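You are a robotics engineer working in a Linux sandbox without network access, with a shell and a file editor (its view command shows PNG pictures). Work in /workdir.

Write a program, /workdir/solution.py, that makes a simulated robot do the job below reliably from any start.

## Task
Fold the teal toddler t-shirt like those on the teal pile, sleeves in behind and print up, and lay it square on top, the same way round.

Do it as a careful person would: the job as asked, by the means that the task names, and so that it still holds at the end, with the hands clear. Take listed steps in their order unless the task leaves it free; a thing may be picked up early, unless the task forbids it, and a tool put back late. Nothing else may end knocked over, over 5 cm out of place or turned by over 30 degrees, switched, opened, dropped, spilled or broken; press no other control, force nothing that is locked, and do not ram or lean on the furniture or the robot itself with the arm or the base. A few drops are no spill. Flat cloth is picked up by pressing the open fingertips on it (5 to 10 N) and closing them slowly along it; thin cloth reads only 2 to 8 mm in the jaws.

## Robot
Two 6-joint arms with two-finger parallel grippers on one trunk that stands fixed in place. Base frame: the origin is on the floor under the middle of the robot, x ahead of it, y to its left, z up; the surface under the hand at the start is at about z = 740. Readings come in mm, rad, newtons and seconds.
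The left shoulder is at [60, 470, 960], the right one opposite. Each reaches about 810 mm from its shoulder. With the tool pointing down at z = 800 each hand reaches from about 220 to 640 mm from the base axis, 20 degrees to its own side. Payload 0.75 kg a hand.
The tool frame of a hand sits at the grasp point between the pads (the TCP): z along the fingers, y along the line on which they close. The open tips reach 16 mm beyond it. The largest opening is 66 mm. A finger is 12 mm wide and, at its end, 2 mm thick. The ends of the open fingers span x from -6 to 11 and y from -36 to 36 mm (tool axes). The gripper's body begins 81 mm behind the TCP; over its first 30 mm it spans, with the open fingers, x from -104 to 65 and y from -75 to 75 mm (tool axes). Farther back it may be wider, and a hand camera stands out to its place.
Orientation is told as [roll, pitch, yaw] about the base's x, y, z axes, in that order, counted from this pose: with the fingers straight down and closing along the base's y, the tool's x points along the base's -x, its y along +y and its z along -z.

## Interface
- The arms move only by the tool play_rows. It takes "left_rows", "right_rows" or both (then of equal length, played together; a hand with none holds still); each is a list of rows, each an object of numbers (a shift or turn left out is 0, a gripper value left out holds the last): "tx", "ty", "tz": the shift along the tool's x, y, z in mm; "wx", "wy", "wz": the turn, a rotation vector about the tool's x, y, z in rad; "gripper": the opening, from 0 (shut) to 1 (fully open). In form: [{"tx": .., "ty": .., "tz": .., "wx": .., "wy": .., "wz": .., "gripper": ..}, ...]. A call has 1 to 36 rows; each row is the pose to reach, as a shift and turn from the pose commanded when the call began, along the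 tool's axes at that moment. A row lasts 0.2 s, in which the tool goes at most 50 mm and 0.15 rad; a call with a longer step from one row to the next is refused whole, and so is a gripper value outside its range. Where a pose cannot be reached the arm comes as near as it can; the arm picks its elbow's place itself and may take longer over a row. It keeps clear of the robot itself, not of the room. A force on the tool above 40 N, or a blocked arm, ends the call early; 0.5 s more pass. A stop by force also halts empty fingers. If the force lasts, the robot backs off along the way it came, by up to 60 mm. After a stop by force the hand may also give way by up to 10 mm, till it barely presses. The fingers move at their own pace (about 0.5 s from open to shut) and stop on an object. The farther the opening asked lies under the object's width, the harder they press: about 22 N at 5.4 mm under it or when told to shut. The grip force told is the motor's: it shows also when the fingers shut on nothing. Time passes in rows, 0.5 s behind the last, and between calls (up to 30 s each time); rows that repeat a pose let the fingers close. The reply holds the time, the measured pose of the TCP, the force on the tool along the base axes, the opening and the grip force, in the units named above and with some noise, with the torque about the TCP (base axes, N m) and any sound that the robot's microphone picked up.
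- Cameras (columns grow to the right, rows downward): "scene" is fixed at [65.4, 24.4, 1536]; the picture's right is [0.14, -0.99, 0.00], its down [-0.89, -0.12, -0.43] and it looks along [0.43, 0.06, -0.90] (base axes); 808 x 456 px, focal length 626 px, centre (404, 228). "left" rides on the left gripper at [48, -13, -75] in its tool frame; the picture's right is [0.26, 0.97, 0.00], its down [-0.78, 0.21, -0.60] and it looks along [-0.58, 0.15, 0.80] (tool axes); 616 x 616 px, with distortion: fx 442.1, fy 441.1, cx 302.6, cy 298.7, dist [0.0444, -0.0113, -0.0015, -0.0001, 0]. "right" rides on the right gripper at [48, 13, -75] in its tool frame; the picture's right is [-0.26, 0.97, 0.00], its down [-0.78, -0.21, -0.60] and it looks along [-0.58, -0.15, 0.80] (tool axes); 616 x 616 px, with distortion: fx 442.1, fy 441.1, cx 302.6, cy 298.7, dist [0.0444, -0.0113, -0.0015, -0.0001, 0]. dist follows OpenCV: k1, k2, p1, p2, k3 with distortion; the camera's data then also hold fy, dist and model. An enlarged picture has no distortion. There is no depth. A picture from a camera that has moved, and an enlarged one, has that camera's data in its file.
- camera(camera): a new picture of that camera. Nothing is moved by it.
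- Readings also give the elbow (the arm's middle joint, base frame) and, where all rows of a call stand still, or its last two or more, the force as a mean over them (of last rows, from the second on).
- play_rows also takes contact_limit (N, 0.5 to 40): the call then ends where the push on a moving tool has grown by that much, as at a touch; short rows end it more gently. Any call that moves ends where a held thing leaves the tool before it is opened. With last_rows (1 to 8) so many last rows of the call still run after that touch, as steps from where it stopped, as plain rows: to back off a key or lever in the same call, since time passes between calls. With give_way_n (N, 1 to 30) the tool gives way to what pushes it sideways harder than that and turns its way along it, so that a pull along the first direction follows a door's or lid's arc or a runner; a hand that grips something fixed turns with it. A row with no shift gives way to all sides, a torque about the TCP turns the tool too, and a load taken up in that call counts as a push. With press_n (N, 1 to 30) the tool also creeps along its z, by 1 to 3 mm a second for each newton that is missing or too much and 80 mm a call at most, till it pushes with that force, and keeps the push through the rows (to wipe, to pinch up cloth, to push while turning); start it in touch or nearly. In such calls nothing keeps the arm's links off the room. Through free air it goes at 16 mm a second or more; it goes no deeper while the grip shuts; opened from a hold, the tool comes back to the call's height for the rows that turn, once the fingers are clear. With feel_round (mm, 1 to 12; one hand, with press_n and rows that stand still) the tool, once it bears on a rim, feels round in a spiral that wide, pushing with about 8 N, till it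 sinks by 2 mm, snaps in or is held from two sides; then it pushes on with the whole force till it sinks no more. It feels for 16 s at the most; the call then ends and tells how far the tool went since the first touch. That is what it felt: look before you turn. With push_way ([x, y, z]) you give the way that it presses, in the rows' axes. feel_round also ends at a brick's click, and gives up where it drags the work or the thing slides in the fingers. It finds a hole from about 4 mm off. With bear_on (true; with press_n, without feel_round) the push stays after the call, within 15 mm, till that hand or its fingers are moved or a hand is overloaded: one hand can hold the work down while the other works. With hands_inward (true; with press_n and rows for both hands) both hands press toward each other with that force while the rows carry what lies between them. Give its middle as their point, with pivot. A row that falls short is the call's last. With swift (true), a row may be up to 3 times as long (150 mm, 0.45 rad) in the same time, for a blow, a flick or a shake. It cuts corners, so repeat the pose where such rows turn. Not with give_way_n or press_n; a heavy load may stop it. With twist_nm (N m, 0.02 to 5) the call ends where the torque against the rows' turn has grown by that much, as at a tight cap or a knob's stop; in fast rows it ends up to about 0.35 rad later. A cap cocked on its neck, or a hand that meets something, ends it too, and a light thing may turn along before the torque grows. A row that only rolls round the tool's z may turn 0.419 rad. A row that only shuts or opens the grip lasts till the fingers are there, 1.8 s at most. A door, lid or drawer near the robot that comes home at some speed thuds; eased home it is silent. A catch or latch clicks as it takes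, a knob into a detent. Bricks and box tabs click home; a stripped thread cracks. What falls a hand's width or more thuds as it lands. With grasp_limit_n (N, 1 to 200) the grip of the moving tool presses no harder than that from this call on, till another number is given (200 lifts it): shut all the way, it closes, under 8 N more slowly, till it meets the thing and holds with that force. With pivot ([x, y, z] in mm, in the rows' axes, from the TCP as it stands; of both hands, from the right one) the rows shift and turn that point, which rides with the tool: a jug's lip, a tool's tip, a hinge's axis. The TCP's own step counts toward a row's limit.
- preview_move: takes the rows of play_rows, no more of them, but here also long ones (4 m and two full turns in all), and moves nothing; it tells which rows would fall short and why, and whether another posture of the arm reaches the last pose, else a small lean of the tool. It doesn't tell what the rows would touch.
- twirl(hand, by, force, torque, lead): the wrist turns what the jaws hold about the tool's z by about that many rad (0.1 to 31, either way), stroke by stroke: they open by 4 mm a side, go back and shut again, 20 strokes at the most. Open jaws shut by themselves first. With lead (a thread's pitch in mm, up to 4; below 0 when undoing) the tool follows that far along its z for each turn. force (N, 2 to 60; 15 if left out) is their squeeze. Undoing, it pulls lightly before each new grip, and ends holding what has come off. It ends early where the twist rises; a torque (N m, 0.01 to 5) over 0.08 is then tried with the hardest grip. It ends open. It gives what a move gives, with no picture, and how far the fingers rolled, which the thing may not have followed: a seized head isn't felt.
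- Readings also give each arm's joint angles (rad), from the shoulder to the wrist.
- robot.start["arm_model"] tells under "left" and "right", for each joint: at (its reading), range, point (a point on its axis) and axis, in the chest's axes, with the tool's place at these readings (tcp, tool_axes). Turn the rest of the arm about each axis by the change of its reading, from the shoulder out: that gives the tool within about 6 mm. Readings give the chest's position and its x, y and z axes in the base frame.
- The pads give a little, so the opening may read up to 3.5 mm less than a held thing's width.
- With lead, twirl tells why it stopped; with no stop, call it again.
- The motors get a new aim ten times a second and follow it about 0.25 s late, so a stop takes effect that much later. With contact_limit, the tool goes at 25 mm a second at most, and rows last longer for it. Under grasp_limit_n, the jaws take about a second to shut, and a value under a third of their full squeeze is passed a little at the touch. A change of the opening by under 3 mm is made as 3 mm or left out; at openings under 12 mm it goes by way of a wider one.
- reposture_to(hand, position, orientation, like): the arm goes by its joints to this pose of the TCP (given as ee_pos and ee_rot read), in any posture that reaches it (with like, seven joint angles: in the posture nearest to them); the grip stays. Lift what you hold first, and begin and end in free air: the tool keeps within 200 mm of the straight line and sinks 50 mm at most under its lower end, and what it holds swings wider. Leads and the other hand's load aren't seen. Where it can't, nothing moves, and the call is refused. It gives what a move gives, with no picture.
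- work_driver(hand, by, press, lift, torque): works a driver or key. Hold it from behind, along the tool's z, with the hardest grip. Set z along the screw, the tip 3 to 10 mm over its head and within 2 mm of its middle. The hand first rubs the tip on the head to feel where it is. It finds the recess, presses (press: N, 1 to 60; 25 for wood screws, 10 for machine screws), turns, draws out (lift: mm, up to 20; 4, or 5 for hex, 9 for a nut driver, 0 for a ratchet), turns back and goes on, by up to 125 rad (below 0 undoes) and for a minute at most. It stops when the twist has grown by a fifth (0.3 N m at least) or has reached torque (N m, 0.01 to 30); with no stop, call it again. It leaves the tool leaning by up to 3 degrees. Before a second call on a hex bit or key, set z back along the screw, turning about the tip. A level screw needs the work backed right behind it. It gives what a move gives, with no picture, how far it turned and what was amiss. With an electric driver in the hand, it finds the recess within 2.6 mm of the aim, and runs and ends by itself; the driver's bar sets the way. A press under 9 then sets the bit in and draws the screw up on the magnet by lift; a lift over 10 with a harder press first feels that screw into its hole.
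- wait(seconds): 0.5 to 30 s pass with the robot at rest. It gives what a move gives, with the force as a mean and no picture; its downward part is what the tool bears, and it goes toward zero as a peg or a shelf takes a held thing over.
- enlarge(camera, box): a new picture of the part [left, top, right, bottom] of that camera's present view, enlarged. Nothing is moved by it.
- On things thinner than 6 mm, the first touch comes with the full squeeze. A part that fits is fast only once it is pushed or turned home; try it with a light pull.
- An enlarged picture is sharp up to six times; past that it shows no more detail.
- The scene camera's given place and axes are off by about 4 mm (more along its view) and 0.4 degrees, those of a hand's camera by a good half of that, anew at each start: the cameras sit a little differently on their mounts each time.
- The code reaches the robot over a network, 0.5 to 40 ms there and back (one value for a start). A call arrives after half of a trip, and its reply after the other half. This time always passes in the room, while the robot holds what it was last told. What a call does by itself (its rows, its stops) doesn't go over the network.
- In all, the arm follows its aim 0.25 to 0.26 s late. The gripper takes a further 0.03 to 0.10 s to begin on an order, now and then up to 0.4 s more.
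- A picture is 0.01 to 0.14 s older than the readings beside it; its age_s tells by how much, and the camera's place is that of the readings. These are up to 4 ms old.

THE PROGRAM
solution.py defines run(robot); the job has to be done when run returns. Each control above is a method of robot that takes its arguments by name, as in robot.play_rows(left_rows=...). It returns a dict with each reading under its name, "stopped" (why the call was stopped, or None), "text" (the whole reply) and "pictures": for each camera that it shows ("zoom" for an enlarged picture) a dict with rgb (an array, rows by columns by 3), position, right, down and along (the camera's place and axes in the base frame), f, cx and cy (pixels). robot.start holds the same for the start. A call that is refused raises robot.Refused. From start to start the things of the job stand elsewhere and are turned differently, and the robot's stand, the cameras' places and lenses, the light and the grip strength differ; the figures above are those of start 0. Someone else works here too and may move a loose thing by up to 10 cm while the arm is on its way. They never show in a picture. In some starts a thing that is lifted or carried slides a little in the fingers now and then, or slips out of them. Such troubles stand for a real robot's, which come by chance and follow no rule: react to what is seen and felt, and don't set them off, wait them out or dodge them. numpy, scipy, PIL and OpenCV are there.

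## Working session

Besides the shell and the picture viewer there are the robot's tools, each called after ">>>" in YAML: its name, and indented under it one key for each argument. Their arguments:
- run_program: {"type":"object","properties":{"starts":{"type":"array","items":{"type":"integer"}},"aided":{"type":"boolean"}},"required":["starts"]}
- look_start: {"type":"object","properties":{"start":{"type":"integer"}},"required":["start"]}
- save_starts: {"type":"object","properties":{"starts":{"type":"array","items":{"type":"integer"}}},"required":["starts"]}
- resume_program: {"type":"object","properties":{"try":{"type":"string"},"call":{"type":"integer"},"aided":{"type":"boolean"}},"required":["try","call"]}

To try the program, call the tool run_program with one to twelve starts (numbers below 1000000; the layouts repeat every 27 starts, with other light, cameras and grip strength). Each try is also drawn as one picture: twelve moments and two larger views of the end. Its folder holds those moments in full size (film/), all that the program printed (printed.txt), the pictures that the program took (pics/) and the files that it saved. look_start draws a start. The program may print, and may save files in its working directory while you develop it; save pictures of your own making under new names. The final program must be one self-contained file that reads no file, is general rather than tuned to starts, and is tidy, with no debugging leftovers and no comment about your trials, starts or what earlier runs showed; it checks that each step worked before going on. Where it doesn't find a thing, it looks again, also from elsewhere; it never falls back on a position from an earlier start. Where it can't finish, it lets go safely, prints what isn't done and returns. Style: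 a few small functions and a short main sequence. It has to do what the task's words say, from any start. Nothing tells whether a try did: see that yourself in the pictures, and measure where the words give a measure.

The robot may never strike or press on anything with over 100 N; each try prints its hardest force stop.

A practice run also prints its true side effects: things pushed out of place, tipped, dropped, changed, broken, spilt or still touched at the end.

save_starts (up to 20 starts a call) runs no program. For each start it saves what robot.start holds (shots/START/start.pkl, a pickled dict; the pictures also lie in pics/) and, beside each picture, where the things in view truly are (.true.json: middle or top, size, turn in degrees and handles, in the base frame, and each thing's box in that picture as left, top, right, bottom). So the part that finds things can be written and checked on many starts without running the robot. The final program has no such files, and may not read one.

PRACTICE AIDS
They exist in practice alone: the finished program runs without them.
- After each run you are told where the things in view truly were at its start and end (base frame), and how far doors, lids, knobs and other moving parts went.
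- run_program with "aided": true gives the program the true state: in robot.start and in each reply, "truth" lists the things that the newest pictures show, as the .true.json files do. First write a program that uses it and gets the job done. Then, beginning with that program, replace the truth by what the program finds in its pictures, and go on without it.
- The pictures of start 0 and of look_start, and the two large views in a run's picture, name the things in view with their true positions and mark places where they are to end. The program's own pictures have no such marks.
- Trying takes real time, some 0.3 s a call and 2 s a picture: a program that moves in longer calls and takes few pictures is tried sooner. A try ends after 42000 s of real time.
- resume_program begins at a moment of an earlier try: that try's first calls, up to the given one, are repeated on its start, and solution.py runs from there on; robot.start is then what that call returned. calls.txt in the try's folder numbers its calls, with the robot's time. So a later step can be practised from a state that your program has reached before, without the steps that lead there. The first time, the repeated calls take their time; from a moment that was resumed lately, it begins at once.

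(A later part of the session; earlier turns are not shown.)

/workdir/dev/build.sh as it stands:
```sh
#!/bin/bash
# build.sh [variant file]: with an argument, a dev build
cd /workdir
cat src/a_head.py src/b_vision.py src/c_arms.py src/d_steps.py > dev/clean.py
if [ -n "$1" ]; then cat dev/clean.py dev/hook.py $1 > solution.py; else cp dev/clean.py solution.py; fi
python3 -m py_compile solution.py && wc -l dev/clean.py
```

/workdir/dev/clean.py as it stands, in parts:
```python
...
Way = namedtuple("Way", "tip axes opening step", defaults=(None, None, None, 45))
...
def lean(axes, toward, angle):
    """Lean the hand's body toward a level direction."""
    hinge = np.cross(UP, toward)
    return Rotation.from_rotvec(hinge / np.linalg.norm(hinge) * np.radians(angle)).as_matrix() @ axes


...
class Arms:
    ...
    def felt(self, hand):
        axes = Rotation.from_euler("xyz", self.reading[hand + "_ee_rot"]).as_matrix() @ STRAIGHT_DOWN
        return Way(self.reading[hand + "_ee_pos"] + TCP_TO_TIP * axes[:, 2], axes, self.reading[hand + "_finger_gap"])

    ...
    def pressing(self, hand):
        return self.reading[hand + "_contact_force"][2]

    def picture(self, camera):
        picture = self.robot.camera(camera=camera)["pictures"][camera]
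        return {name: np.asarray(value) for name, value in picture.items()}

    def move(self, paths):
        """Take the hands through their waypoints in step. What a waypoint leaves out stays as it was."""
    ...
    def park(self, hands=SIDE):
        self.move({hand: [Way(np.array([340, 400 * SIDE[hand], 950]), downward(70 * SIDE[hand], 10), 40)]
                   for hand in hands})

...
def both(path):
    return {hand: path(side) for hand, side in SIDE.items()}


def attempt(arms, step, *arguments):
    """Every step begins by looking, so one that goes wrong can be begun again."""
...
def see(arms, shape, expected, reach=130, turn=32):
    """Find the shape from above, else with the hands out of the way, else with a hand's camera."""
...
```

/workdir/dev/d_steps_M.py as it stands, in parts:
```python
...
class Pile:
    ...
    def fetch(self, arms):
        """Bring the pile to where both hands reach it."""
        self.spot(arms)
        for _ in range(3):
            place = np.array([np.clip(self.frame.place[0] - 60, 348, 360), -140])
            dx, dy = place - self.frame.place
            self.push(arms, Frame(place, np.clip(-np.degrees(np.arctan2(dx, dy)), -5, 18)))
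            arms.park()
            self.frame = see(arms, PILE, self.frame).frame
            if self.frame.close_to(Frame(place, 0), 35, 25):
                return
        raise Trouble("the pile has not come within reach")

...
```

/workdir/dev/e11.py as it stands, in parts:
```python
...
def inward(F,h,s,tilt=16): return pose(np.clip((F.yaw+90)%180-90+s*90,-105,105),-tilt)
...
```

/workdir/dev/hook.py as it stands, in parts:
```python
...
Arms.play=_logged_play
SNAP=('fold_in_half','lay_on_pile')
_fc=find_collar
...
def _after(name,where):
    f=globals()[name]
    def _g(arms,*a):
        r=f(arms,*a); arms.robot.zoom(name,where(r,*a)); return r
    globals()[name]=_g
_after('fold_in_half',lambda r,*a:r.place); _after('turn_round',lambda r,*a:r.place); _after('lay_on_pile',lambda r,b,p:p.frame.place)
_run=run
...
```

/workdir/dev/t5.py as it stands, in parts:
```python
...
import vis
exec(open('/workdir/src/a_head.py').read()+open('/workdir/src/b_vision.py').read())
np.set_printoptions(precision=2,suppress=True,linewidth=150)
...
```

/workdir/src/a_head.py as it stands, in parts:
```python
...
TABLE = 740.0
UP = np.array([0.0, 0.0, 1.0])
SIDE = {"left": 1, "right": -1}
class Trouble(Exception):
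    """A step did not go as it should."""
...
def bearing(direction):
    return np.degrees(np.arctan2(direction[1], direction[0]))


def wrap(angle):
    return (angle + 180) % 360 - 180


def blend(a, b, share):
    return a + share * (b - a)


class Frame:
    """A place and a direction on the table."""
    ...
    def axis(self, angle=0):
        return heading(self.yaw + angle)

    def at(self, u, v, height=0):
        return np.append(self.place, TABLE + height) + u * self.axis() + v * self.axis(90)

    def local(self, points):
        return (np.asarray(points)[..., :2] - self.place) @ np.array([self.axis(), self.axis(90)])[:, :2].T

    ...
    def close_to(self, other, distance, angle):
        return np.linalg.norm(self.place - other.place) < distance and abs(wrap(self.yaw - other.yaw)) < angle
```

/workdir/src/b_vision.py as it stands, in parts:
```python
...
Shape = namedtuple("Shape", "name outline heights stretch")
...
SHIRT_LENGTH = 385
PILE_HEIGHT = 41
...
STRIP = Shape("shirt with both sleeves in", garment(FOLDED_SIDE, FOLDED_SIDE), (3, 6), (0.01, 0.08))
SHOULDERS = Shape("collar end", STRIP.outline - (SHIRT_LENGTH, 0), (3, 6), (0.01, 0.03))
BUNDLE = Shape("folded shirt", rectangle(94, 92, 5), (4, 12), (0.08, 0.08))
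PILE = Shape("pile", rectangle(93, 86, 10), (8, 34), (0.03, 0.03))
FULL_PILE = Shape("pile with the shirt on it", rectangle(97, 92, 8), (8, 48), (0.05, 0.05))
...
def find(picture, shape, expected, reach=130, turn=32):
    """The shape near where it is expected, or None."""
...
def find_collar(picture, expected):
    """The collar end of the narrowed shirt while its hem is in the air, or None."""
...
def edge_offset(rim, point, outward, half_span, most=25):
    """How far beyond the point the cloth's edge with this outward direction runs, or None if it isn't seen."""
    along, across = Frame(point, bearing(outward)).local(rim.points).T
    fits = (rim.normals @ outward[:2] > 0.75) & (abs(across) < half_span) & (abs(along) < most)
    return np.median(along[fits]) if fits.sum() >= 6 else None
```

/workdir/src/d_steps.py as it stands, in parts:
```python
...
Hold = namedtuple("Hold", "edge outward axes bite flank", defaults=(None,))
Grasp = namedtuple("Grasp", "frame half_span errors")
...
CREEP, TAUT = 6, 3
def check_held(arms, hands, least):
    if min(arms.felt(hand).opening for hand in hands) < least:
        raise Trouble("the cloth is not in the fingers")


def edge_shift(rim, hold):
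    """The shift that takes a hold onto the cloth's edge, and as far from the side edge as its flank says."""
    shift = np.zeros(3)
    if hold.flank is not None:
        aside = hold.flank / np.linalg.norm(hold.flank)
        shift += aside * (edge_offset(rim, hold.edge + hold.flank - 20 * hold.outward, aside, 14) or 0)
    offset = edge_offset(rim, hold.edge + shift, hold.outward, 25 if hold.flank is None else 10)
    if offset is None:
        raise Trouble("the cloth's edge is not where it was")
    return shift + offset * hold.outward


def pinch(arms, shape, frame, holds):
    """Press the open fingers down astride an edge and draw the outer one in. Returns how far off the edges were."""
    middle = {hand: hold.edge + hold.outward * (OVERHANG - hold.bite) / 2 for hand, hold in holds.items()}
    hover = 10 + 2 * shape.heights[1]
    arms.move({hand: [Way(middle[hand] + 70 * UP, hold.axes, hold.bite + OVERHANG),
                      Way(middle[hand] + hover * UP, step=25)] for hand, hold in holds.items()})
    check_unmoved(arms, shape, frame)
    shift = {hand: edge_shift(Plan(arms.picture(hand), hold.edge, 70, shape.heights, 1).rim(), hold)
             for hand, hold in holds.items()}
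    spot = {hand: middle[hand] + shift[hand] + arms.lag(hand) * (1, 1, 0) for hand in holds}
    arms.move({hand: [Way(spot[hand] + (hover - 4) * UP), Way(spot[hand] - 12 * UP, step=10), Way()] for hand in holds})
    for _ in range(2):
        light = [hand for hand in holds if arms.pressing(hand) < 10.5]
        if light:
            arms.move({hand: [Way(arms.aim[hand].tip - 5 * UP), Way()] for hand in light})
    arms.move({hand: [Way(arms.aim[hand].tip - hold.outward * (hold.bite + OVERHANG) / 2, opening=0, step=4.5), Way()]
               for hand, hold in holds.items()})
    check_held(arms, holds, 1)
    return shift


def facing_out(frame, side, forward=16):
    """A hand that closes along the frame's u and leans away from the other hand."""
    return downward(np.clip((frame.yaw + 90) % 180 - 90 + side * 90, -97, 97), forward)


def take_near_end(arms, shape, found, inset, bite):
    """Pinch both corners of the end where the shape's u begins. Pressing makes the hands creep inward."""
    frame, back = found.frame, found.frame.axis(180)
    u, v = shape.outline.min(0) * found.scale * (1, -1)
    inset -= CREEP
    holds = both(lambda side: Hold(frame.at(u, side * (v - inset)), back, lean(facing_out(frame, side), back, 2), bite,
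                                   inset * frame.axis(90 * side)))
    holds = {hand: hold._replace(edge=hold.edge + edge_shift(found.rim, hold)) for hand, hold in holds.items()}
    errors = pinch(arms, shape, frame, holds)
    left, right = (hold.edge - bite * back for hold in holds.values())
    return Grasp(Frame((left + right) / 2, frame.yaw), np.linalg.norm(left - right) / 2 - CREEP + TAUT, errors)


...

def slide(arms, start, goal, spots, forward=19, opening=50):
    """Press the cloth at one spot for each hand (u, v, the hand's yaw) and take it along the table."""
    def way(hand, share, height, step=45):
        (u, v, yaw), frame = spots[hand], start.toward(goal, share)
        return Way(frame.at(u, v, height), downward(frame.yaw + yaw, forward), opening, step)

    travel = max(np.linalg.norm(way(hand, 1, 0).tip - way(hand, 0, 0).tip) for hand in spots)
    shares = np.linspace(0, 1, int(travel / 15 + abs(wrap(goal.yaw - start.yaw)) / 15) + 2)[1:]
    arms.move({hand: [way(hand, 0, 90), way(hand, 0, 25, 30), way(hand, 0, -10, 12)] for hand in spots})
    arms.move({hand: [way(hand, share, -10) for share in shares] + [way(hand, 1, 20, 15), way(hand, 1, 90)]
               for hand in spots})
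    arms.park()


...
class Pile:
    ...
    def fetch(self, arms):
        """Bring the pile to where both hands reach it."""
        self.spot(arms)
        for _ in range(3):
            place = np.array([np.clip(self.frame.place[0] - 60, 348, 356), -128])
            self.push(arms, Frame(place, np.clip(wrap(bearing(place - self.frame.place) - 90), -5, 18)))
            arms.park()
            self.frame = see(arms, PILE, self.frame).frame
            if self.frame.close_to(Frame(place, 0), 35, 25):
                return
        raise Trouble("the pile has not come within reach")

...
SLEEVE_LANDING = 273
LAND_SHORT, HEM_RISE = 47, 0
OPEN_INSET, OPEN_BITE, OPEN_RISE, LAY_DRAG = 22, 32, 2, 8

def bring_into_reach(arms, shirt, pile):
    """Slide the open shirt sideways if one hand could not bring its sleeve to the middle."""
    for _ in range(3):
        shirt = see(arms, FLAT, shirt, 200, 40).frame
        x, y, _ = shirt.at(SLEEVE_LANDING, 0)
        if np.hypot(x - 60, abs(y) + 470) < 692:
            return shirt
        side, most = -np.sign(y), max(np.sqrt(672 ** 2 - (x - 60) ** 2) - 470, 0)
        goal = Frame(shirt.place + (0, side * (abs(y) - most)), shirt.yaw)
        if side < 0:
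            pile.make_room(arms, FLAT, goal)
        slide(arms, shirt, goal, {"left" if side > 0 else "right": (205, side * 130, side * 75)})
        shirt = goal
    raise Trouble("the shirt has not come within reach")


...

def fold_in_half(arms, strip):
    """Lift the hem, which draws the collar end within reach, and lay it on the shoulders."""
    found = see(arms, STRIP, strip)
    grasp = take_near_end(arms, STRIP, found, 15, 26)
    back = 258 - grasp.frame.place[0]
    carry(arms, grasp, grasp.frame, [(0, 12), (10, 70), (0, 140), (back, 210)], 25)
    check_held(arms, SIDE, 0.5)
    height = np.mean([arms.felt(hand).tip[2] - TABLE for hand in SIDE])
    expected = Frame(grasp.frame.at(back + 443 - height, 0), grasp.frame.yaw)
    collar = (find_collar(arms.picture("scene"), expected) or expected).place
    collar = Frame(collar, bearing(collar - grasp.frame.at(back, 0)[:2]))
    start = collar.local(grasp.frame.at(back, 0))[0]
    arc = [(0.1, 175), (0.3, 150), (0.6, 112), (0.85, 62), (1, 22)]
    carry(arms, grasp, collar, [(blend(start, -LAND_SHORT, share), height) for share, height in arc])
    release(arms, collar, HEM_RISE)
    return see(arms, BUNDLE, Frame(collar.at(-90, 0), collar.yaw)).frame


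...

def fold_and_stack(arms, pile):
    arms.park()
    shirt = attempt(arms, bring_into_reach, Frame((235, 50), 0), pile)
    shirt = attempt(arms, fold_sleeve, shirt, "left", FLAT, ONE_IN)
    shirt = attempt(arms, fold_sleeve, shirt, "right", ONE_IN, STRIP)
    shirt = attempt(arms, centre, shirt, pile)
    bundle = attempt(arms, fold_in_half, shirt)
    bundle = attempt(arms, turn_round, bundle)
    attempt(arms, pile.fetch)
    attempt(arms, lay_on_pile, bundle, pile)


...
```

View /workdir/m.png

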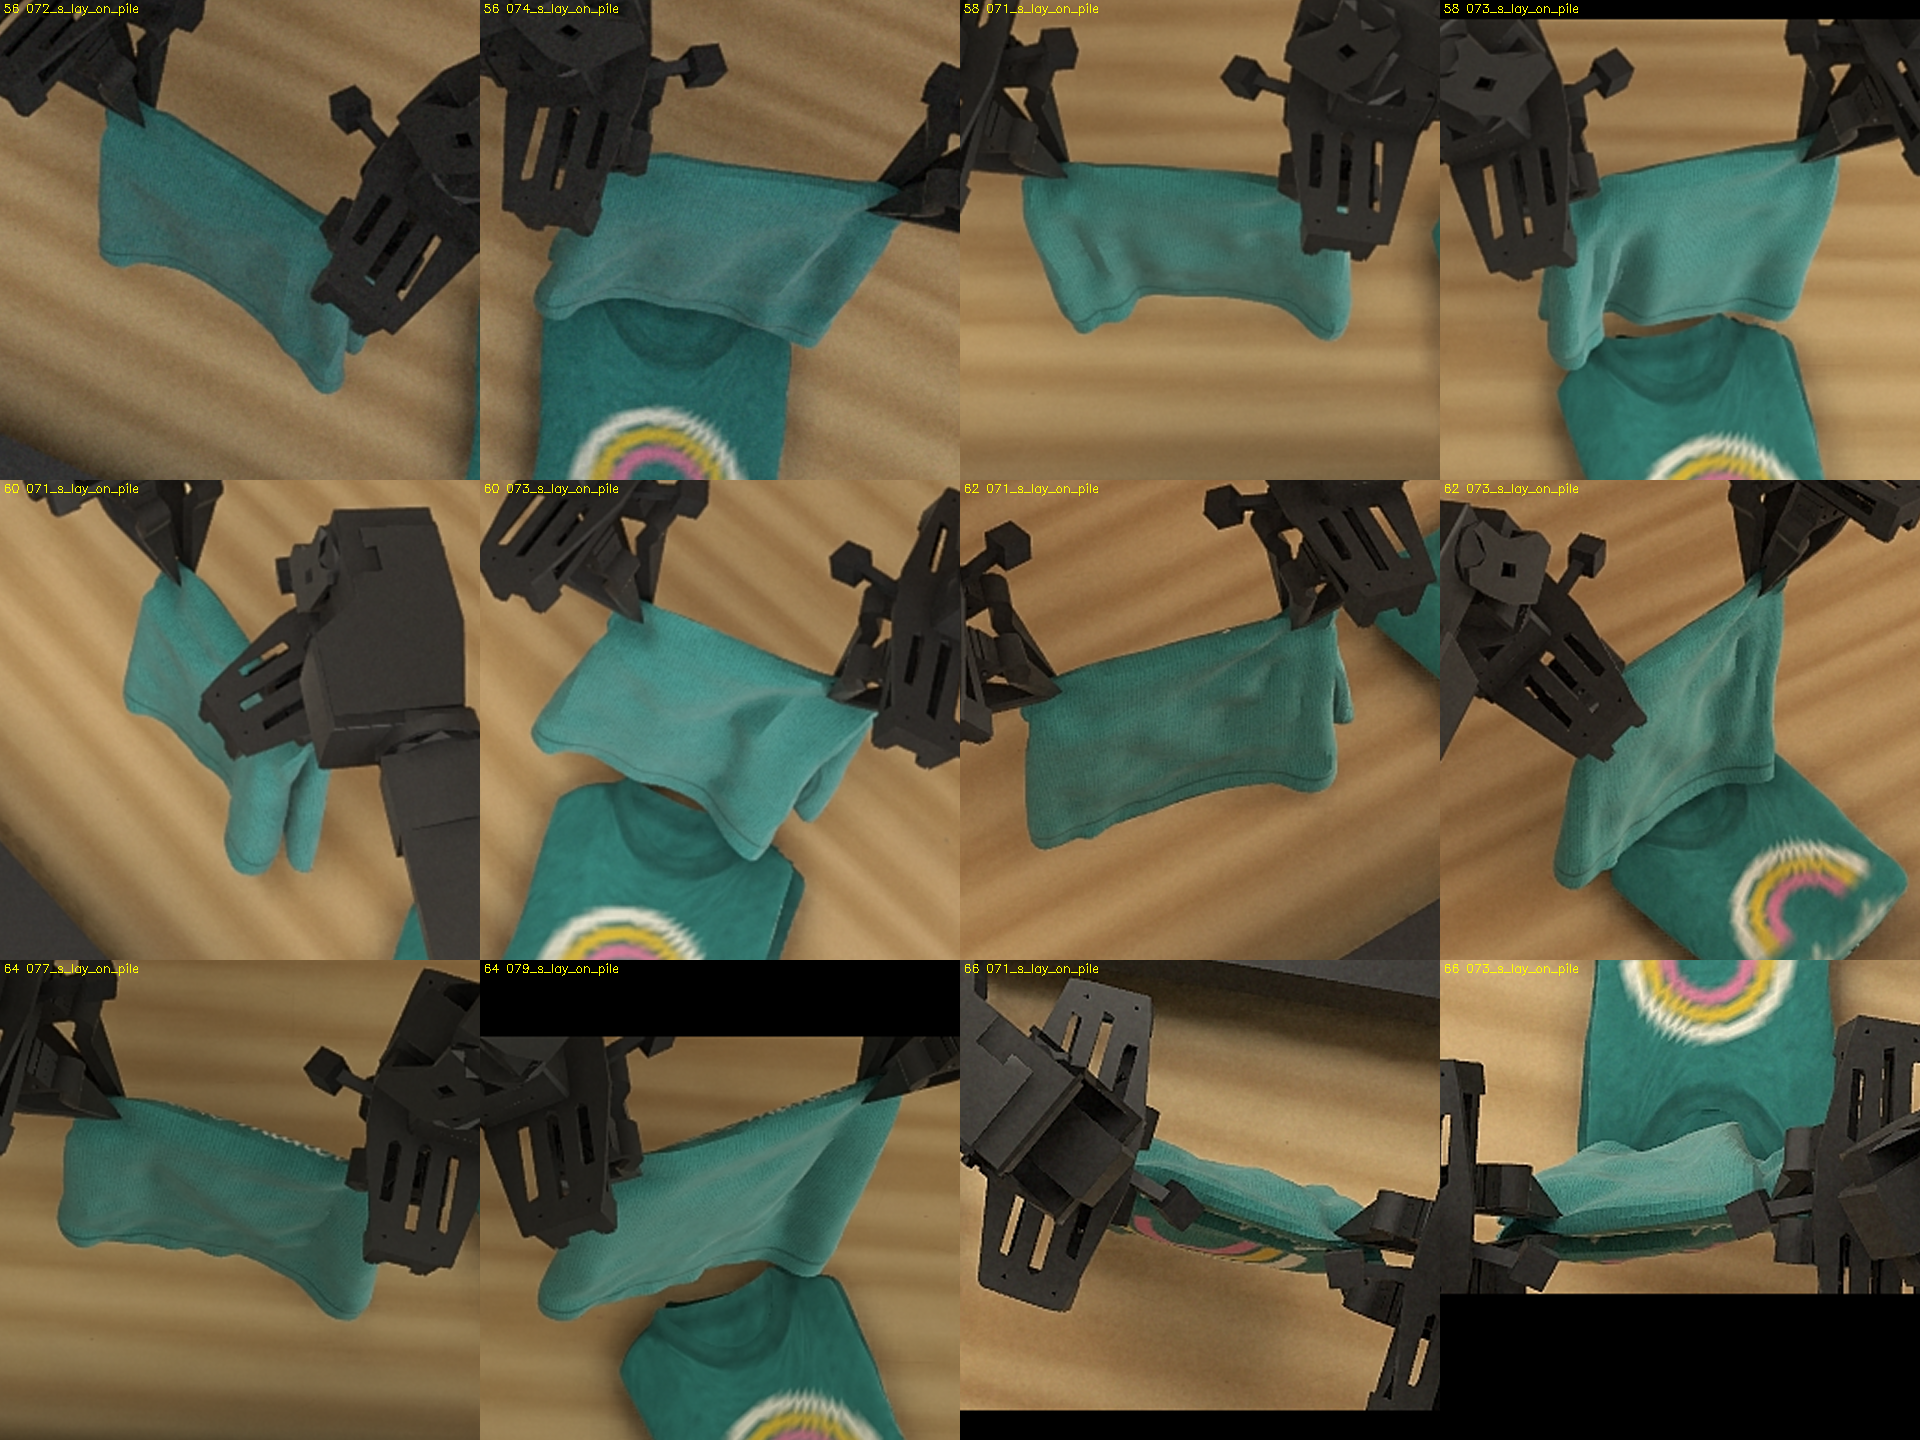

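```bash
cd /workdir; grep -h "   collar" runs/027_*/log.txt | tr '\n' ' '; cp src/d_steps.py dev/d_steps_open.py
python3 - <<'EOF'
p='/workdir/src/a_head.py'; a=open(p).read()
a=a.replace('''    def local(self''','''    def beside(self, u, left, height=0):
        """Like at, but sideways as the robot sees it."""
        return self.at(u, left * np.sign(self.axis()[0]), height)

    def turned_round(self):
        return Frame(self.place, wrap(self.yaw + 180))

    def local(self''')
open(p,'w').write(a)
for p in('/workdir/src/a_head.py','/workdir/src/b_vision.py'):
    a=open(p).read()
    a=a.replace('SHOULDERS = Shape','''TUCKED = Shape("shirt with its hem turned up", np.maximum(STRIP.outline, (104, -np.inf)), (3, 8), (0.05, 0.08))
SHOULDERS = Shape''')
    open(p,'w').write(a)
p='/workdir/src/d_steps.py'; d=open(p).read()
d=d.replace('''    shift = np.zeros(3)
    if hold.flank is not None:
        aside = hold.flank / np.linalg.norm(hold.flank)
        shift += aside * (edge_offset(rim, hold.edge + hold.flank - 20 * hold.outward, aside, 14) or 0)
    offset = edge_offset(rim, hold.edge + shift, hold.outward, 25 if hold.flank is None else 10)
''','''    shift = aside = np.zeros(3)
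    if hold.flank is not None:
        aside = hold.flank / np.linalg.norm(hold.flank)
        shift = aside * (edge_offset(rim, hold.edge + hold.flank - 24 * hold.outward, aside, 18) or 0)
    offset = edge_offset(rim, hold.edge + shift - 16 * aside, hold.outward, 25)
''')
d=d.replace('''        light = [hand for hand in holds if arms.pressing(hand) < 10.5]
        if light:
            arms.move({hand: [Way(arms.aim[hand].tip - 5 * UP), Way()] for hand in light})
''','''        amiss = [hand for hand in holds if not 10.5 < arms.pressing(hand) < 24]
        if amiss:
            arms.move({hand: [Way(arms.aim[hand].tip + 5 * UP * np.sign(arms.pressing(hand) - 15)), Way()]
                       for hand in amiss})
''')
d=d.replace(d[d.index('def take_near_end'):d.index('def slide(')],'''def take_end(arms, shape, found, inset, bite, tilt):
    """Pinch both corners of the end where the shape's u begins. Pressing makes the hands creep inward."""
    frame, back = found.frame, found.frame.axis(180)
    u, v = shape.outline.min(0) * found.scale * (1, -1)
    inset -= CREEP
    holds = both(lambda side: Hold(frame.beside(u, side * (v - inset)), back, lean(facing_out(frame, side), back, tilt),
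                                   bite, frame.beside(0, side * inset) - frame.at(0, 0)))
    holds = {hand: hold._replace(edge=hold.edge + edge_shift(found.rim, hold)) for hand, hold in holds.items()}
    errors = pinch(arms, shape, frame, holds)
    left, right = (hold.edge - bite * back for hold in holds.values())
    return Grasp(Frame((left + right) / 2, frame.yaw), np.linalg.norm(left - right) / 2 - CREEP + TAUT, errors)


def carry(arms, grasp, frame, path, step=20):
    """Take the held end through these (u, height) of the frame."""
    arms.move({hand: [Way(frame.beside(u, side * grasp.half_span, height) + grasp.errors[hand], facing_out(frame, side),
                          step=step) for u, height in path] for hand, side in SIDE.items()})


def release(arms, frame):
    """Open the fingers and draw them off the end that they held."""
    def path(hand):
        clear = arms.aim[hand].tip + frame.beside(27, 5 * SIDE[hand]) - frame.at(0, 0)
        return [Way(opening=arms.felt(hand).opening + 18), Way(clear, step=13), Way(clear + 65 * UP)]

    arms.move({hand: path(hand) for hand in SIDE})
    arms.park()


''')
d=d.replace(d[d.index('def fold_in_half'):d.index('def fold_and_stack')],'''def fold_up(arms, strip, before, short, tilt):
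    """Lift the near end, which draws the collar within reach, and lay it down so far short of the collar."""
    found, bite = see(arms, before, strip), 26
    grasp = take_end(arms, before, found, 15, bite, tilt)
    length = grasp.frame.local(found.frame.at(SHIRT_LENGTH * found.scale[0], 0))[0]
    panel = (length - short - bite) / 2
    back = 258 - grasp.frame.place[0]
    carry(arms, grasp, grasp.frame, [(0, 12), (10, 0.45 * panel), (0, 0.9 * panel), (back, 1.3 * panel + 14)], 25)
    check_held(arms, SIDE, 0.5)
    height = np.mean([arms.felt(hand).tip[2] - TABLE for hand in SIDE])
    expected = Frame(grasp.frame.at(back + length - height ** 2 / 380, 0), grasp.frame.yaw)
    collar = (find_collar(arms.picture("scene"), expected) or expected).place
    collar = Frame(collar, bearing(collar - grasp.frame.at(back, 0)[:2]))
    start = collar.local(grasp.frame.at(back, 0))[0]
    arc = [(0.1, 1.02), (0.3, 0.86), (0.6, 0.6), (0.85, 0.27), (1, 0)]
    carry(arms, grasp, collar, [(blend(start, -short - bite, share), 20 + rise * panel) for share, rise in arc])
    release(arms, collar)
    return collar


def turn_up_hem(arms, strip):
    collar = fold_up(arms, strip, STRIP, TUCK_SHORT, 2)
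    return see(arms, TUCKED, Frame(collar.at(-SHIRT_LENGTH, 0), collar.yaw)).frame


def fold_in_half(arms, strip):
    collar = fold_up(arms, strip, TUCKED, FOLD_SHORT, 4) if TUCK else fold_up(arms, strip, STRIP, 10, 2)
    return see(arms, BUNDLE, Frame(collar.at(-85, 0), collar.yaw)).frame


def turn_round(arms, bundle):
    """Turn the folded shirt on the table till its collar points to the robot."""
    ready = Frame((360, 122), 170)
    for _ in range(4):
        bundle = see(arms, BUNDLE, bundle, turn=44).frame
        if bundle.close_to(ready, 30, 14):
            return bundle
        slide(arms, bundle, ready, {"left": (0, 0, 5 - wrap(ready.yaw - bundle.yaw) / 2 - bundle.yaw)}, 0, 66)
        bundle = ready
    raise Trouble("the shirt has not turned round")


def lay_on_pile(arms, bundle, pile):
    """Lift the shirt by its fold and lay it on the pile from the collar onward, which turns its print up."""
    target, found, bite = see(arms, PILE, pile.frame).frame, see(arms, BUNDLE, bundle), FOLD_BITE
    grasp = take_end(arms, BUNDLE, found, 20, bite, FOLD_LEAN)
    length = np.ptp(BUNDLE.outline[:, 0]) * found.scale[0]
    hanging, onward = length - bite, target.turned_round()
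    clear = hanging + PILE_HEIGHT + 40
    carry(arms, grasp, grasp.frame, [(0, 15), (15, 0.45 * hanging), (45, 0.8 * hanging), (70, clear)])
    check_held(arms, SIDE, 0.5)
    first, end = -length / 2 - LAY_BEYOND, length / 2 - bite
    carry(arms, grasp, onward, [(first, clear)] * 3, 15)
    arc = [(first, hanging - LAY_DIP), (end - hanging, hanging - LAY_DIP - 8), (end - 25, 22), (end, 16)]
    carry(arms, grasp, onward, [(u, PILE_HEIGHT + height) for u, height in arc], 15)
    pile.frame, pile.shape = target, FULL_PILE
    release(arms, onward)
    find(arms.picture("scene"), FULL_PILE, target)


''')
d=d.replace('''    bundle = attempt(arms, fold_in_half''','''    if TUCK:
        shirt = attempt(arms, turn_up_hem, shirt)
    bundle = attempt(arms, fold_in_half''')
d=d.replace(d[d.index('LAND_SHORT, HEM_RISE'):d.index('\n\n\ndef bring_into')],'''TUCK, TUCK_SHORT, FOLD_SHORT = True, 170, 84
FOLD_BITE, FOLD_LEAN, LAY_BEYOND, LAY_DIP = 32, 8, 12, 4''')
d=d.replace('348, 356), -128])','348, 360), -140])')
open(p,'w').write(d)
p='/workdir/dev/hook.py'; h=open(p).read()
h=h.replace("_after('fold_in_half'","_after('turn_up_hem',lambda r,*a:r.at(240,0)); _after('fold_in_half'").replace("SNAP=('fold_in_half','lay_on_pile')","SNAP=('lay_on_pile',)")
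open(p,'w').write(h)
EOF
grep -n "TUCKED" src/*.py | head -3
cat > dev/v1.py <<'EOF'
def VARIANT(n):
    k=n%27
    return dict(TUCK=k%3!=0,TUCK_SHORT=[170,180][k%2],FOLD_SHORT=[84,98][k%2],FOLD_BITE=[32,38][k//6%2],FOLD_LEAN=[8,12][k//6%2])
EOF
dev/build.sh dev/v1.py; python3 dev/dry2.py 2>/dev/null | cut -c1-250 | head -14; python3 dev/dry2.py TUCK=False FOLD_LEAN=12 2>/dev/null | cut -c1-250 | head -3
```

```text
   collar (array([-14.,   5.]), -0.4)    collar (array([ 2., -2.]), -1.1)    collar (array([-7., -8.]), -4.3)    collar (array([-17.,  16.]), -0.6)    collar (array([4., 2.]), -1.3)    collar (array([1., 5.]), -1.9)    collar (array([ -1., -18.]), -0.7)    collar (array([-12.,   8.]), -0.1)    collar (array([ -5., -18.]), -2.1)    collar (array([ 6., -4.]), -0.1) src/b_vision.py:27:TUCKED = Shape("shirt with its hem turned up", np.maximum(STRIP.outline, (104, -np.inf)), (3, 8), (0.05, 0.08))
src/d_steps.py:242:    return see(arms, TUCKED, Frame(collar.at(-SHIRT_LENGTH, 0), collar.yaw)).frame
src/d_steps.py:246:    collar = fold_up(arms, strip, TUCKED, FOLD_SHORT, 4) if TUCK else fold_up(arms, strip, STRIP, 10, 2)
714 dev/clean.py
0 153 {'left q5min': (11.5, '30fold_in_half.fold_up.take_end.pinch'), 'left plate': (-48.0, '30fold_in_half.fold_up.take_end.pinch'), 'right roll': (-3.0, '30fold_in_half.fold_up.take_end.pinch'), 'right plate': (-62.7, '30fold_in_half.fold_up.take_e
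1 148 {'left lean': (4.0, '47lay_on_pile.carry'), 'left plate': (-62.8, '31fold_in_half.fold_up.take_end.pinch'), 'right q5min': (13.1, '30fold_in_half.fold_up.take_end.pinch'), 'right plate': (-62.8, '30fold_in_half.fold_up.take_end.pinch')}
2 143 {'left q5min': (11.5, '27fold_in_half.fold_up.take_end.pinch'), 'left plate': (-62.8, '28fold_in_half.fold_up.take_end.pinch'), 'right roll': (3.7, '27fold_in_half.fold_up.take_end.pinch'), 'right plate': (-62.8, '28fold_in_half.fold_up.take_en
3 150 {'left q5min': (13.6, '27fold_in_half.fold_up.take_end.pinch'), 'left plate': (-46.7, '27fold_in_half.fold_up.take_end.pinch'), 'right plate': (-62.8, '28fold_in_half.fold_up.take_end.pinch')}
4 144 {'left roll': (-12.5, '27fold_in_half.fold_up.take_end.pinch'), 'left plate': (-101.5, '27fold_in_half.fold_up.take_end.pinch'), 'right q5min': (9.4, '27fold_in_half.fold_up.take_end.pinch'), 'right plate': (-93.0, '27fold_in_half.fold_up.take_
5 149 {'left q5min': (12.2, '27fold_in_half.fold_up.take_end.pinch'), 'left plate': (-48.0, '27fold_in_half.fold_up.take_end.pinch'), 'right roll': (1.6, '27fold_in_half.fold_up.take_end.pinch'), 'right plate': (-62.8, '28fold_in_half.fold_up.take_en
6 151 {'left q5min': (10.2, '27fold_in_half.fold_up.take_end.pinch'), 'left plate': (-53.7, '27fold_in_half.fold_up.take_end.pinch'), 'right roll': (-6.7, '27fold_in_half.fold_up.take_end.pinch'), 'right plate': (-62.5, '28fold_in_half.fold_up.take_e
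7 160 {'left roll': (-8.5, '33fold_in_half.fold_up.take_end.pinch'), 'left plate': (-63.5, '33fold_in_half.fold_up.take_end.pinch'), 'right q5min': (9.6, '33fold_in_half.fold_up.take_end.pinch'), 'right plate': (-55.9, '33fold_in_half.fold_up.take_en
8 145 {'left q5min': (3.4, '27fold_in_half.fold_up.take_end.pinch'), 'left plate': (-105.7, '27fold_in_half.fold_up.take_end.pinch'), 'left table': (14.6, '17centre.slide'), 'right roll': (-24.2, '27fold_in_half.fold_up.take_end.pinch'), 'right plate
9 152 {'left q5min': (9.4, '27fold_in_half.fold_up.take_end.pinch'), 'left plate': (-58.1, '27fold_in_half.fold_up.take_end.pinch'), 'left table': (14.6, '17centre.slide'), 'right roll': (-9.0, '27fold_in_half.fold_up.take_end.pinch'), 'right plate':
10 151 {'left roll': (-5.1, '30fold_in_half.fold_up.take_end.pinch'), 'left plate': (-62.3, '31fold_in_half.fold_up.take_end.pinch'), 'right q5min': (10.9, '30fold_in_half.fold_up.take_end.pinch'), 'right plate': (-48.0, '30fold_in_half.fold_up.take_
11 151 {'left roll': (-7.9, '30fold_in_half.fold_up.take_end.pinch'), 'left plate': (-87.5, '30fold_in_half.fold_up.take_end.pinch'), 'right q5min': (9.8, '30fold_in_half.fold_up.take_end.pinch'), 'right plate': (-79.0, '30fold_in_half.fold_up.take_e
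12 144 {'left roll': (-1.1, '27fold_in_half.fold_up.take_end.pinch'), 'left plate': (-62.3, '28fold_in_half.fold_up.take_end.pinch'), 'right q5min': (12.6, '27fold_in_half.fold_up.take_end.pinch'), 'right plate': (-35.8, '27fold_in_half.fold_up.take_
13 146 {'left plate': (-56.0, '27fold_in_half.fold_up.take_end.pinch'), 'right plate': (-56.0, '27fold_in_half.fold_up.take_end.pinch')}
0 140 {'left plate': (11.6, '43lay_on_pile.release')}
1 141 {'left lean': (4.0, '41lay_on_pile.carry'), 'right plate': (11.6, '43lay_on_pile.release')}
2 135 {'left plate': (11.6, '40lay_on_pile.release')}
```

```bash
cd /workdir && ls && ls dev src && cat src/a_head.py && cat src/b_vision.py
```

```text
__pycache__
dev
m.png
pics
runs
shots
solution.py
src
start0
dev:
a1.py
a2.py
build.sh
cal1.pkl
cal1.py
cal2.py
clean.py
cover.py
d_steps_M.py
d_steps_N.py
d_steps_open.py
dry.py
dry2.py
e1.py
e10.py
e11.py
e12.py
e13.py
e14.py
e2.py
e3.py
e4.py
e5.py
e6.py
e7.py
e8.py
e9.py
g.py
grid.py
hook.py
kin.py
lib.py
lib2.py
mont.py
p1.py
raw.py
t1.py
t2.py
t3.py
t4.py
t5.py
t6.py
tpl.py
v1.py
vis.py

src:
a_head.py
b_vision.py
c_arms.py
d_steps.py
"""Fold the teal t-shirt and lay it square on the teal pile.

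The shirt lies on its front. Both sides are folded in by their sleeves, the
collar half is folded over the hem half, and the bundle is turned round on the
table. It takes two hands to carry and only one reaches the pile, so the pile
is slid over, the shirt is laid on it, and the pile is slid back to its place.

Lengths are in mm and angles in degrees. On a garment, u points from the hem to
the collar and v to the left of that.
"""
from collections import namedtuple

import cv2
import numpy as np
from scipy.optimize import least_squares
from scipy.spatial.transform import Rotation

TABLE = 740.0
UP = np.array([0.0, 0.0, 1.0])
SIDE = {"left": 1, "right": -1}


class Trouble(Exception):
    """A step did not go as it should."""


# ---------------------------------------------------------------- geometry

def heading(yaw):
    return np.array([np.cos(np.radians(yaw)), np.sin(np.radians(yaw)), 0.0])


def bearing(direction):
    return np.degrees(np.arctan2(direction[1], direction[0]))


def wrap(angle):
    return (angle + 180) % 360 - 180


def blend(a, b, share):
    return a + share * (b - a)


class Frame:
    """A place and a direction on the table."""

    def __init__(self, place, yaw):
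        self.place, self.yaw = np.array(place[:2], float), float(yaw)

    def axis(self, angle=0):
        return heading(self.yaw + angle)

    def at(self, u, v, height=0):
        return np.append(self.place, TABLE + height) + u * self.axis() + v * self.axis(90)

    def beside(self, u, left, height=0):
        """Like at, but sideways as the robot sees it."""
        return self.at(u, left * np.sign(self.axis()[0]), height)

    def turned_round(self):
        return Frame(self.place, wrap(self.yaw + 180))

    def local(self, points):
        return (np.asarray(points)[..., :2] - self.place) @ np.array([self.axis(), self.axis(90)])[:, :2].T

    def toward(self, other, share):
        return Frame(blend(self.place, other.place, share), self.yaw + share * wrap(other.yaw - self.yaw))

    def close_to(self, other, distance, angle):
        return np.linalg.norm(self.place - other.place) < distance and abs(wrap(self.yaw - other.yaw)) < angle


# ---------------------------------------------------------------- shapes

Shape = namedtuple("Shape", "name outline heights stretch")
Found = namedtuple("Found", "frame scale rim motif")
Rim = namedtuple("Rim", "points normals")

HALF_WIDTH = 90
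SHIRT_LENGTH = 385
PILE_HEIGHT = 41
OPEN_SIDE = [(0, 150), (233, 150), (217, 188), (297, 238), (308, 229), (355, 142)]
FOLDED_SIDE = [(0, HALF_WIDTH), (376, HALF_WIDTH)]
COLLAR = [(388, 62), (399, 50), (389, 32), (385, 12)]


def garment(left, right):
    return np.array(left + COLLAR + [(u, -v) for u, v in reversed(right + COLLAR)], float)


def rectangle(u, v, corner):
    quarter = np.array([(u - corner, v), (u, v - corner)], float)
    return np.vstack([quarter, quarter[::-1] * (1, -1), -quarter, quarter[::-1] * (-1, 1)])


FLAT = Shape("open shirt", garment(OPEN_SIDE, OPEN_SIDE), (2, 3), (0.01, 0.01))
ONE_IN = Shape("shirt with one sleeve in", garment(FOLDED_SIDE, OPEN_SIDE), (2, 4), (0.01, 0.01))
STRIP = Shape("shirt with both sleeves in", garment(FOLDED_SIDE, FOLDED_SIDE), (3, 6), (0.01, 0.08))
TUCKED = Shape("shirt with its hem turned up", np.maximum(STRIP.outline, (104, -np.inf)), (3, 8), (0.05, 0.08))
SHOULDERS = Shape("collar end", STRIP.outline - (SHIRT_LENGTH, 0), (3, 6), (0.01, 0.03))
BUNDLE = Shape("folded shirt", rectangle(94, 92, 5), (4, 12), (0.08, 0.08))
PILE = Shape("pile", rectangle(93, 86, 10), (8, 34), (0.03, 0.03))
FULL_PILE = Shape("pile with the shirt on it", rectangle(97, 92, 8), (8, 48), (0.05, 0.05))


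# ---------------------------------------------------------------- seeing

def project(picture, points):
    offset = points - picture["position"]
    depth = np.maximum(offset @ picture["along"], 1e-3)
    x, y = offset @ picture["right"] / depth, offset @ picture["down"] / depth
    k1, k2, p1, p2, k3 = picture.get("dist", np.zeros(5))
    r = np.minimum(x * x + y * y, 2.5)
    radial = 1 + k1 * r + k2 * r ** 2 + k3 * r ** 3
    x, y = x * radial + 2 * p1 * x * y + p2 * (r + 2 * x * x), y * radial + p1 * (r + 2 * y * y) + 2 * p2 * x * y
    return picture["cx"] + picture["f"] * x, picture["cy"] + picture.get("fy", picture["f"]) * y


class Plan:
    """A picture laid flat around a place: where it shows cloth, print and bare table."""

    def __init__(self, picture, place, radius, heights, step):
        self.camera, self.heights, self.step = np.array(picture["position"]), heights, step
        span = np.arange(-radius, radius + step, step)
        self.grid = np.stack(np.meshgrid(place[0] + span, place[1] + span, TABLE + np.mean(heights),
                                         indexing="ij"), -1)[:, :, 0]
        column, row = (np.clip(c - 0.5, -9, 9999).astype(np.float32) for c in project(picture, self.grid))
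        smooth = cv2.GaussianBlur(picture["rgb"].astype(np.float32), (0, 0), 1.0)
        red, green, blue = cv2.remap(smooth, column, row, cv2.INTER_LINEAR).transpose(2, 0, 1)
        teal = self.sift((green - red) / (green + red + 8) > 0.10, cv2.MORPH_OPEN, 3)
        blobs = cv2.findContours(self.sift(teal, cv2.MORPH_CLOSE, 6), cv2.RETR_EXTERNAL, cv2.CHAIN_APPROX_NONE)[0]
        self.cloth = cv2.drawContours(np.zeros(teal.shape, np.uint8), blobs, -1, 1, -1) > 0
        self.print = self.cloth & (teal == 0) & (red > np.median(green[teal > 0]) if teal.any() else False)
        wood = ((red - blue) / (red + blue + 8) > 0.13) & (red > 0.4 * np.percentile(smooth[..., 0], 90))
        self.bare = self.sift(wood & (self.sift(self.cloth, cv2.MORPH_CLOSE, 30) == 0), cv2.MORPH_OPEN, 3) > 0

    def sift(self, mask, operation, size):
        width = int(size / self.step / 2 + 0.5) * 2 + 1
        return cv2.morphologyEx(mask.astype(np.uint8), operation, np.ones((width, width), np.uint8))

    def rim(self):
        """Where cloth borders on bare table. The camera sees the foot of near edges and the top of far ones."""
        cloth = self.cloth.astype(np.uint8)
        cells = np.argwhere(cloth > cv2.erode(cloth, cv2.getStructuringElement(cv2.MORPH_CROSS, (3, 3))))
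        slope = np.stack(np.gradient(cv2.GaussianBlur(cloth.astype(np.float32), (0, 0), 3 / self.step)), -1)
        normals = -slope[tuple(cells.T)]
        normals /= np.linalg.norm(normals, axis=1, keepdims=True) + 1e-9
        beyond = np.rint(cells + normals * np.array([5, 10])[:, None, None] / self.step).astype(int)
        real = self.bare[tuple(np.clip(beyond, 0, len(cloth) - 1).T)].any(1)
        points, normals = self.grid[tuple(cells[real].T)], normals[real]
        near = ((points - self.camera)[:, :2] * normals).sum(1) < 0
        return Rim(self.raised(points, np.where(near, *self.heights)) + normals * self.step / 2, normals)

    def raised(self, points, height):
        """Where things that show at these points of the plan are, if they lie at this height."""
        rays = points - self.camera
        return (self.camera + rays * ((TABLE + height - self.camera[2]) / rays[:, 2])[:, None])[:, :2]

    def search(self, outline, yaws, place, reach):
        """The frame in which the outline best parts cloth from table."""
        votes = (self.cloth.astype(np.float32) - self.bare)[::2, ::2]
        grid, step = self.grid[::2, ::2, :2], 2 * self.step
        allowed = np.linalg.norm(grid - place, axis=-1) < reach
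        middle = (outline.max(0) + outline.min(0)) / 2
        half = int(np.linalg.norm(outline - middle, axis=1).max() / step) + 8
        best = None
        for yaw in yaws:
            corners = Frame((0, 0), -yaw).local(outline - middle)[:, ::-1] / step + half
            inside = cv2.fillPoly(np.zeros((2 * half + 1,) * 2, np.float32), [np.rint(corners).astype(np.int32)], 1)
            stencil = cv2.dilate(inside, np.ones((11, 11))) * -1 + inside * 2
            score = np.where(allowed, cv2.filter2D(votes, -1, stencil, borderType=cv2.BORDER_CONSTANT), -np.inf)
            cell = np.unravel_index(score.argmax(), score.shape)
            if best is None or score[cell] > best[0]:
                best = score[cell], Frame(Frame(grid[cell], yaw).at(*-middle), yaw)
        return best[1]

    def match(self, frame, outline):
        """The shares of a band along the outline that are seen, and that show cloth within and table without."""
        cells, cloth, bare = self.grid[::3, ::3].reshape(-1, 3), self.cloth[::3, ::3].ravel(), self.bare[::3, ::3].ravel()
        outside = np.min([off_outline(frame.local(self.raised(cells, height)), outline) for height in self.heights], 0)
        band = (abs(outside) > 12) & (abs(outside) < 28)
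        seen = band & (cloth | bare)
        return seen.sum() / band.sum(), (seen & (cloth == (outside < 0))).sum() / (seen.sum() + 1)


def off_outline(points, outline):
    """How far each point lies outside the outline."""
    sides = np.roll(outline, -1, 0) - outline
    offsets = points[:, None] - outline
    offsets -= np.clip((offsets * sides).sum(-1) / (sides * sides).sum(-1), 0, 1)[..., None] * sides
    nearest = np.linalg.norm(offsets, axis=-1).argmin(1)
    offsets, sides = offsets[np.arange(len(points)), nearest], sides[nearest]
    return np.linalg.norm(offsets, axis=1) * np.sign(sides[:, 0] * offsets[:, 1] - sides[:, 1] * offsets[:, 0])


def fit(points, shape, rough):
    """The frame and the stretch with which the shape's outline runs through the points."""
    def cost(guess):
        misfit = off_outline(Frame(guess, guess[2]).local(points), shape.outline * guess[3:])
        return np.r_[np.arcsinh(misfit / 2), 4 * (guess[3:] - 1) / shape.stretch, (guess[:2] - rough.place) / 20]

    best = least_squares(cost, [*rough.place, rough.yaw, 1, 1], x_scale=[1, 1, 0.3, 0.005, 0.005]).x
    return Frame(best, best[2]), best[3:]


def find(picture, shape, expected, reach=130, turn=32):
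    """The shape near where it is expected, or None."""
    middle = expected.at(*(shape.outline.max(0) + shape.outline.min(0)) / 2)[:2]
    plan = Plan(picture, middle, reach + np.ptp(shape.outline, axis=0).max() * 0.75, shape.heights, 2)
    rough = plan.search(shape.outline, expected.yaw + np.arange(-turn, turn + 1, 4), middle, reach)
    rim = plan.rim()
    points = rim.points[abs(off_outline(rough.local(rim.points), shape.outline)) < 25]
    if len(points) < 90:
        return None
    frame, scale = fit(points, shape, rough)
    seen, agreeing = plan.match(frame, shape.outline * scale)
    if seen < 0.35 or agreeing < 0.94:
        return None
    motif = plan.raised(plan.grid[plan.print], shape.heights[1] + 6)
    return Found(frame, scale, rim, motif[off_outline(frame.local(motif), shape.outline) < 15])


def find_collar(picture, expected):
    """The collar end of the narrowed shirt while its hem is in the air, or None."""
    rim = Plan(picture, expected.place, 150, SHOULDERS.heights, 2).rim()
    local = expected.local(rim.points)
    points = rim.points[(local[:, 0] > -80) & (abs(off_outline(local, SHOULDERS.outline)) < 28)]
    if len(points) < 80 or np.ptp(expected.local(points), axis=0)[1] < 130:
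        return None
    return fit(points, SHOULDERS, expected)[0]


def edge_offset(rim, point, outward, half_span, most=25):
    """How far beyond the point the cloth's edge with this outward direction runs, or None if it isn't seen."""
    along, across = Frame(point, bearing(outward)).local(rim.points).T
    fits = (rim.normals @ outward[:2] > 0.75) & (abs(across) < half_span) & (abs(along) < most)
    return np.median(along[fits]) if fits.sum() >= 6 else None
```

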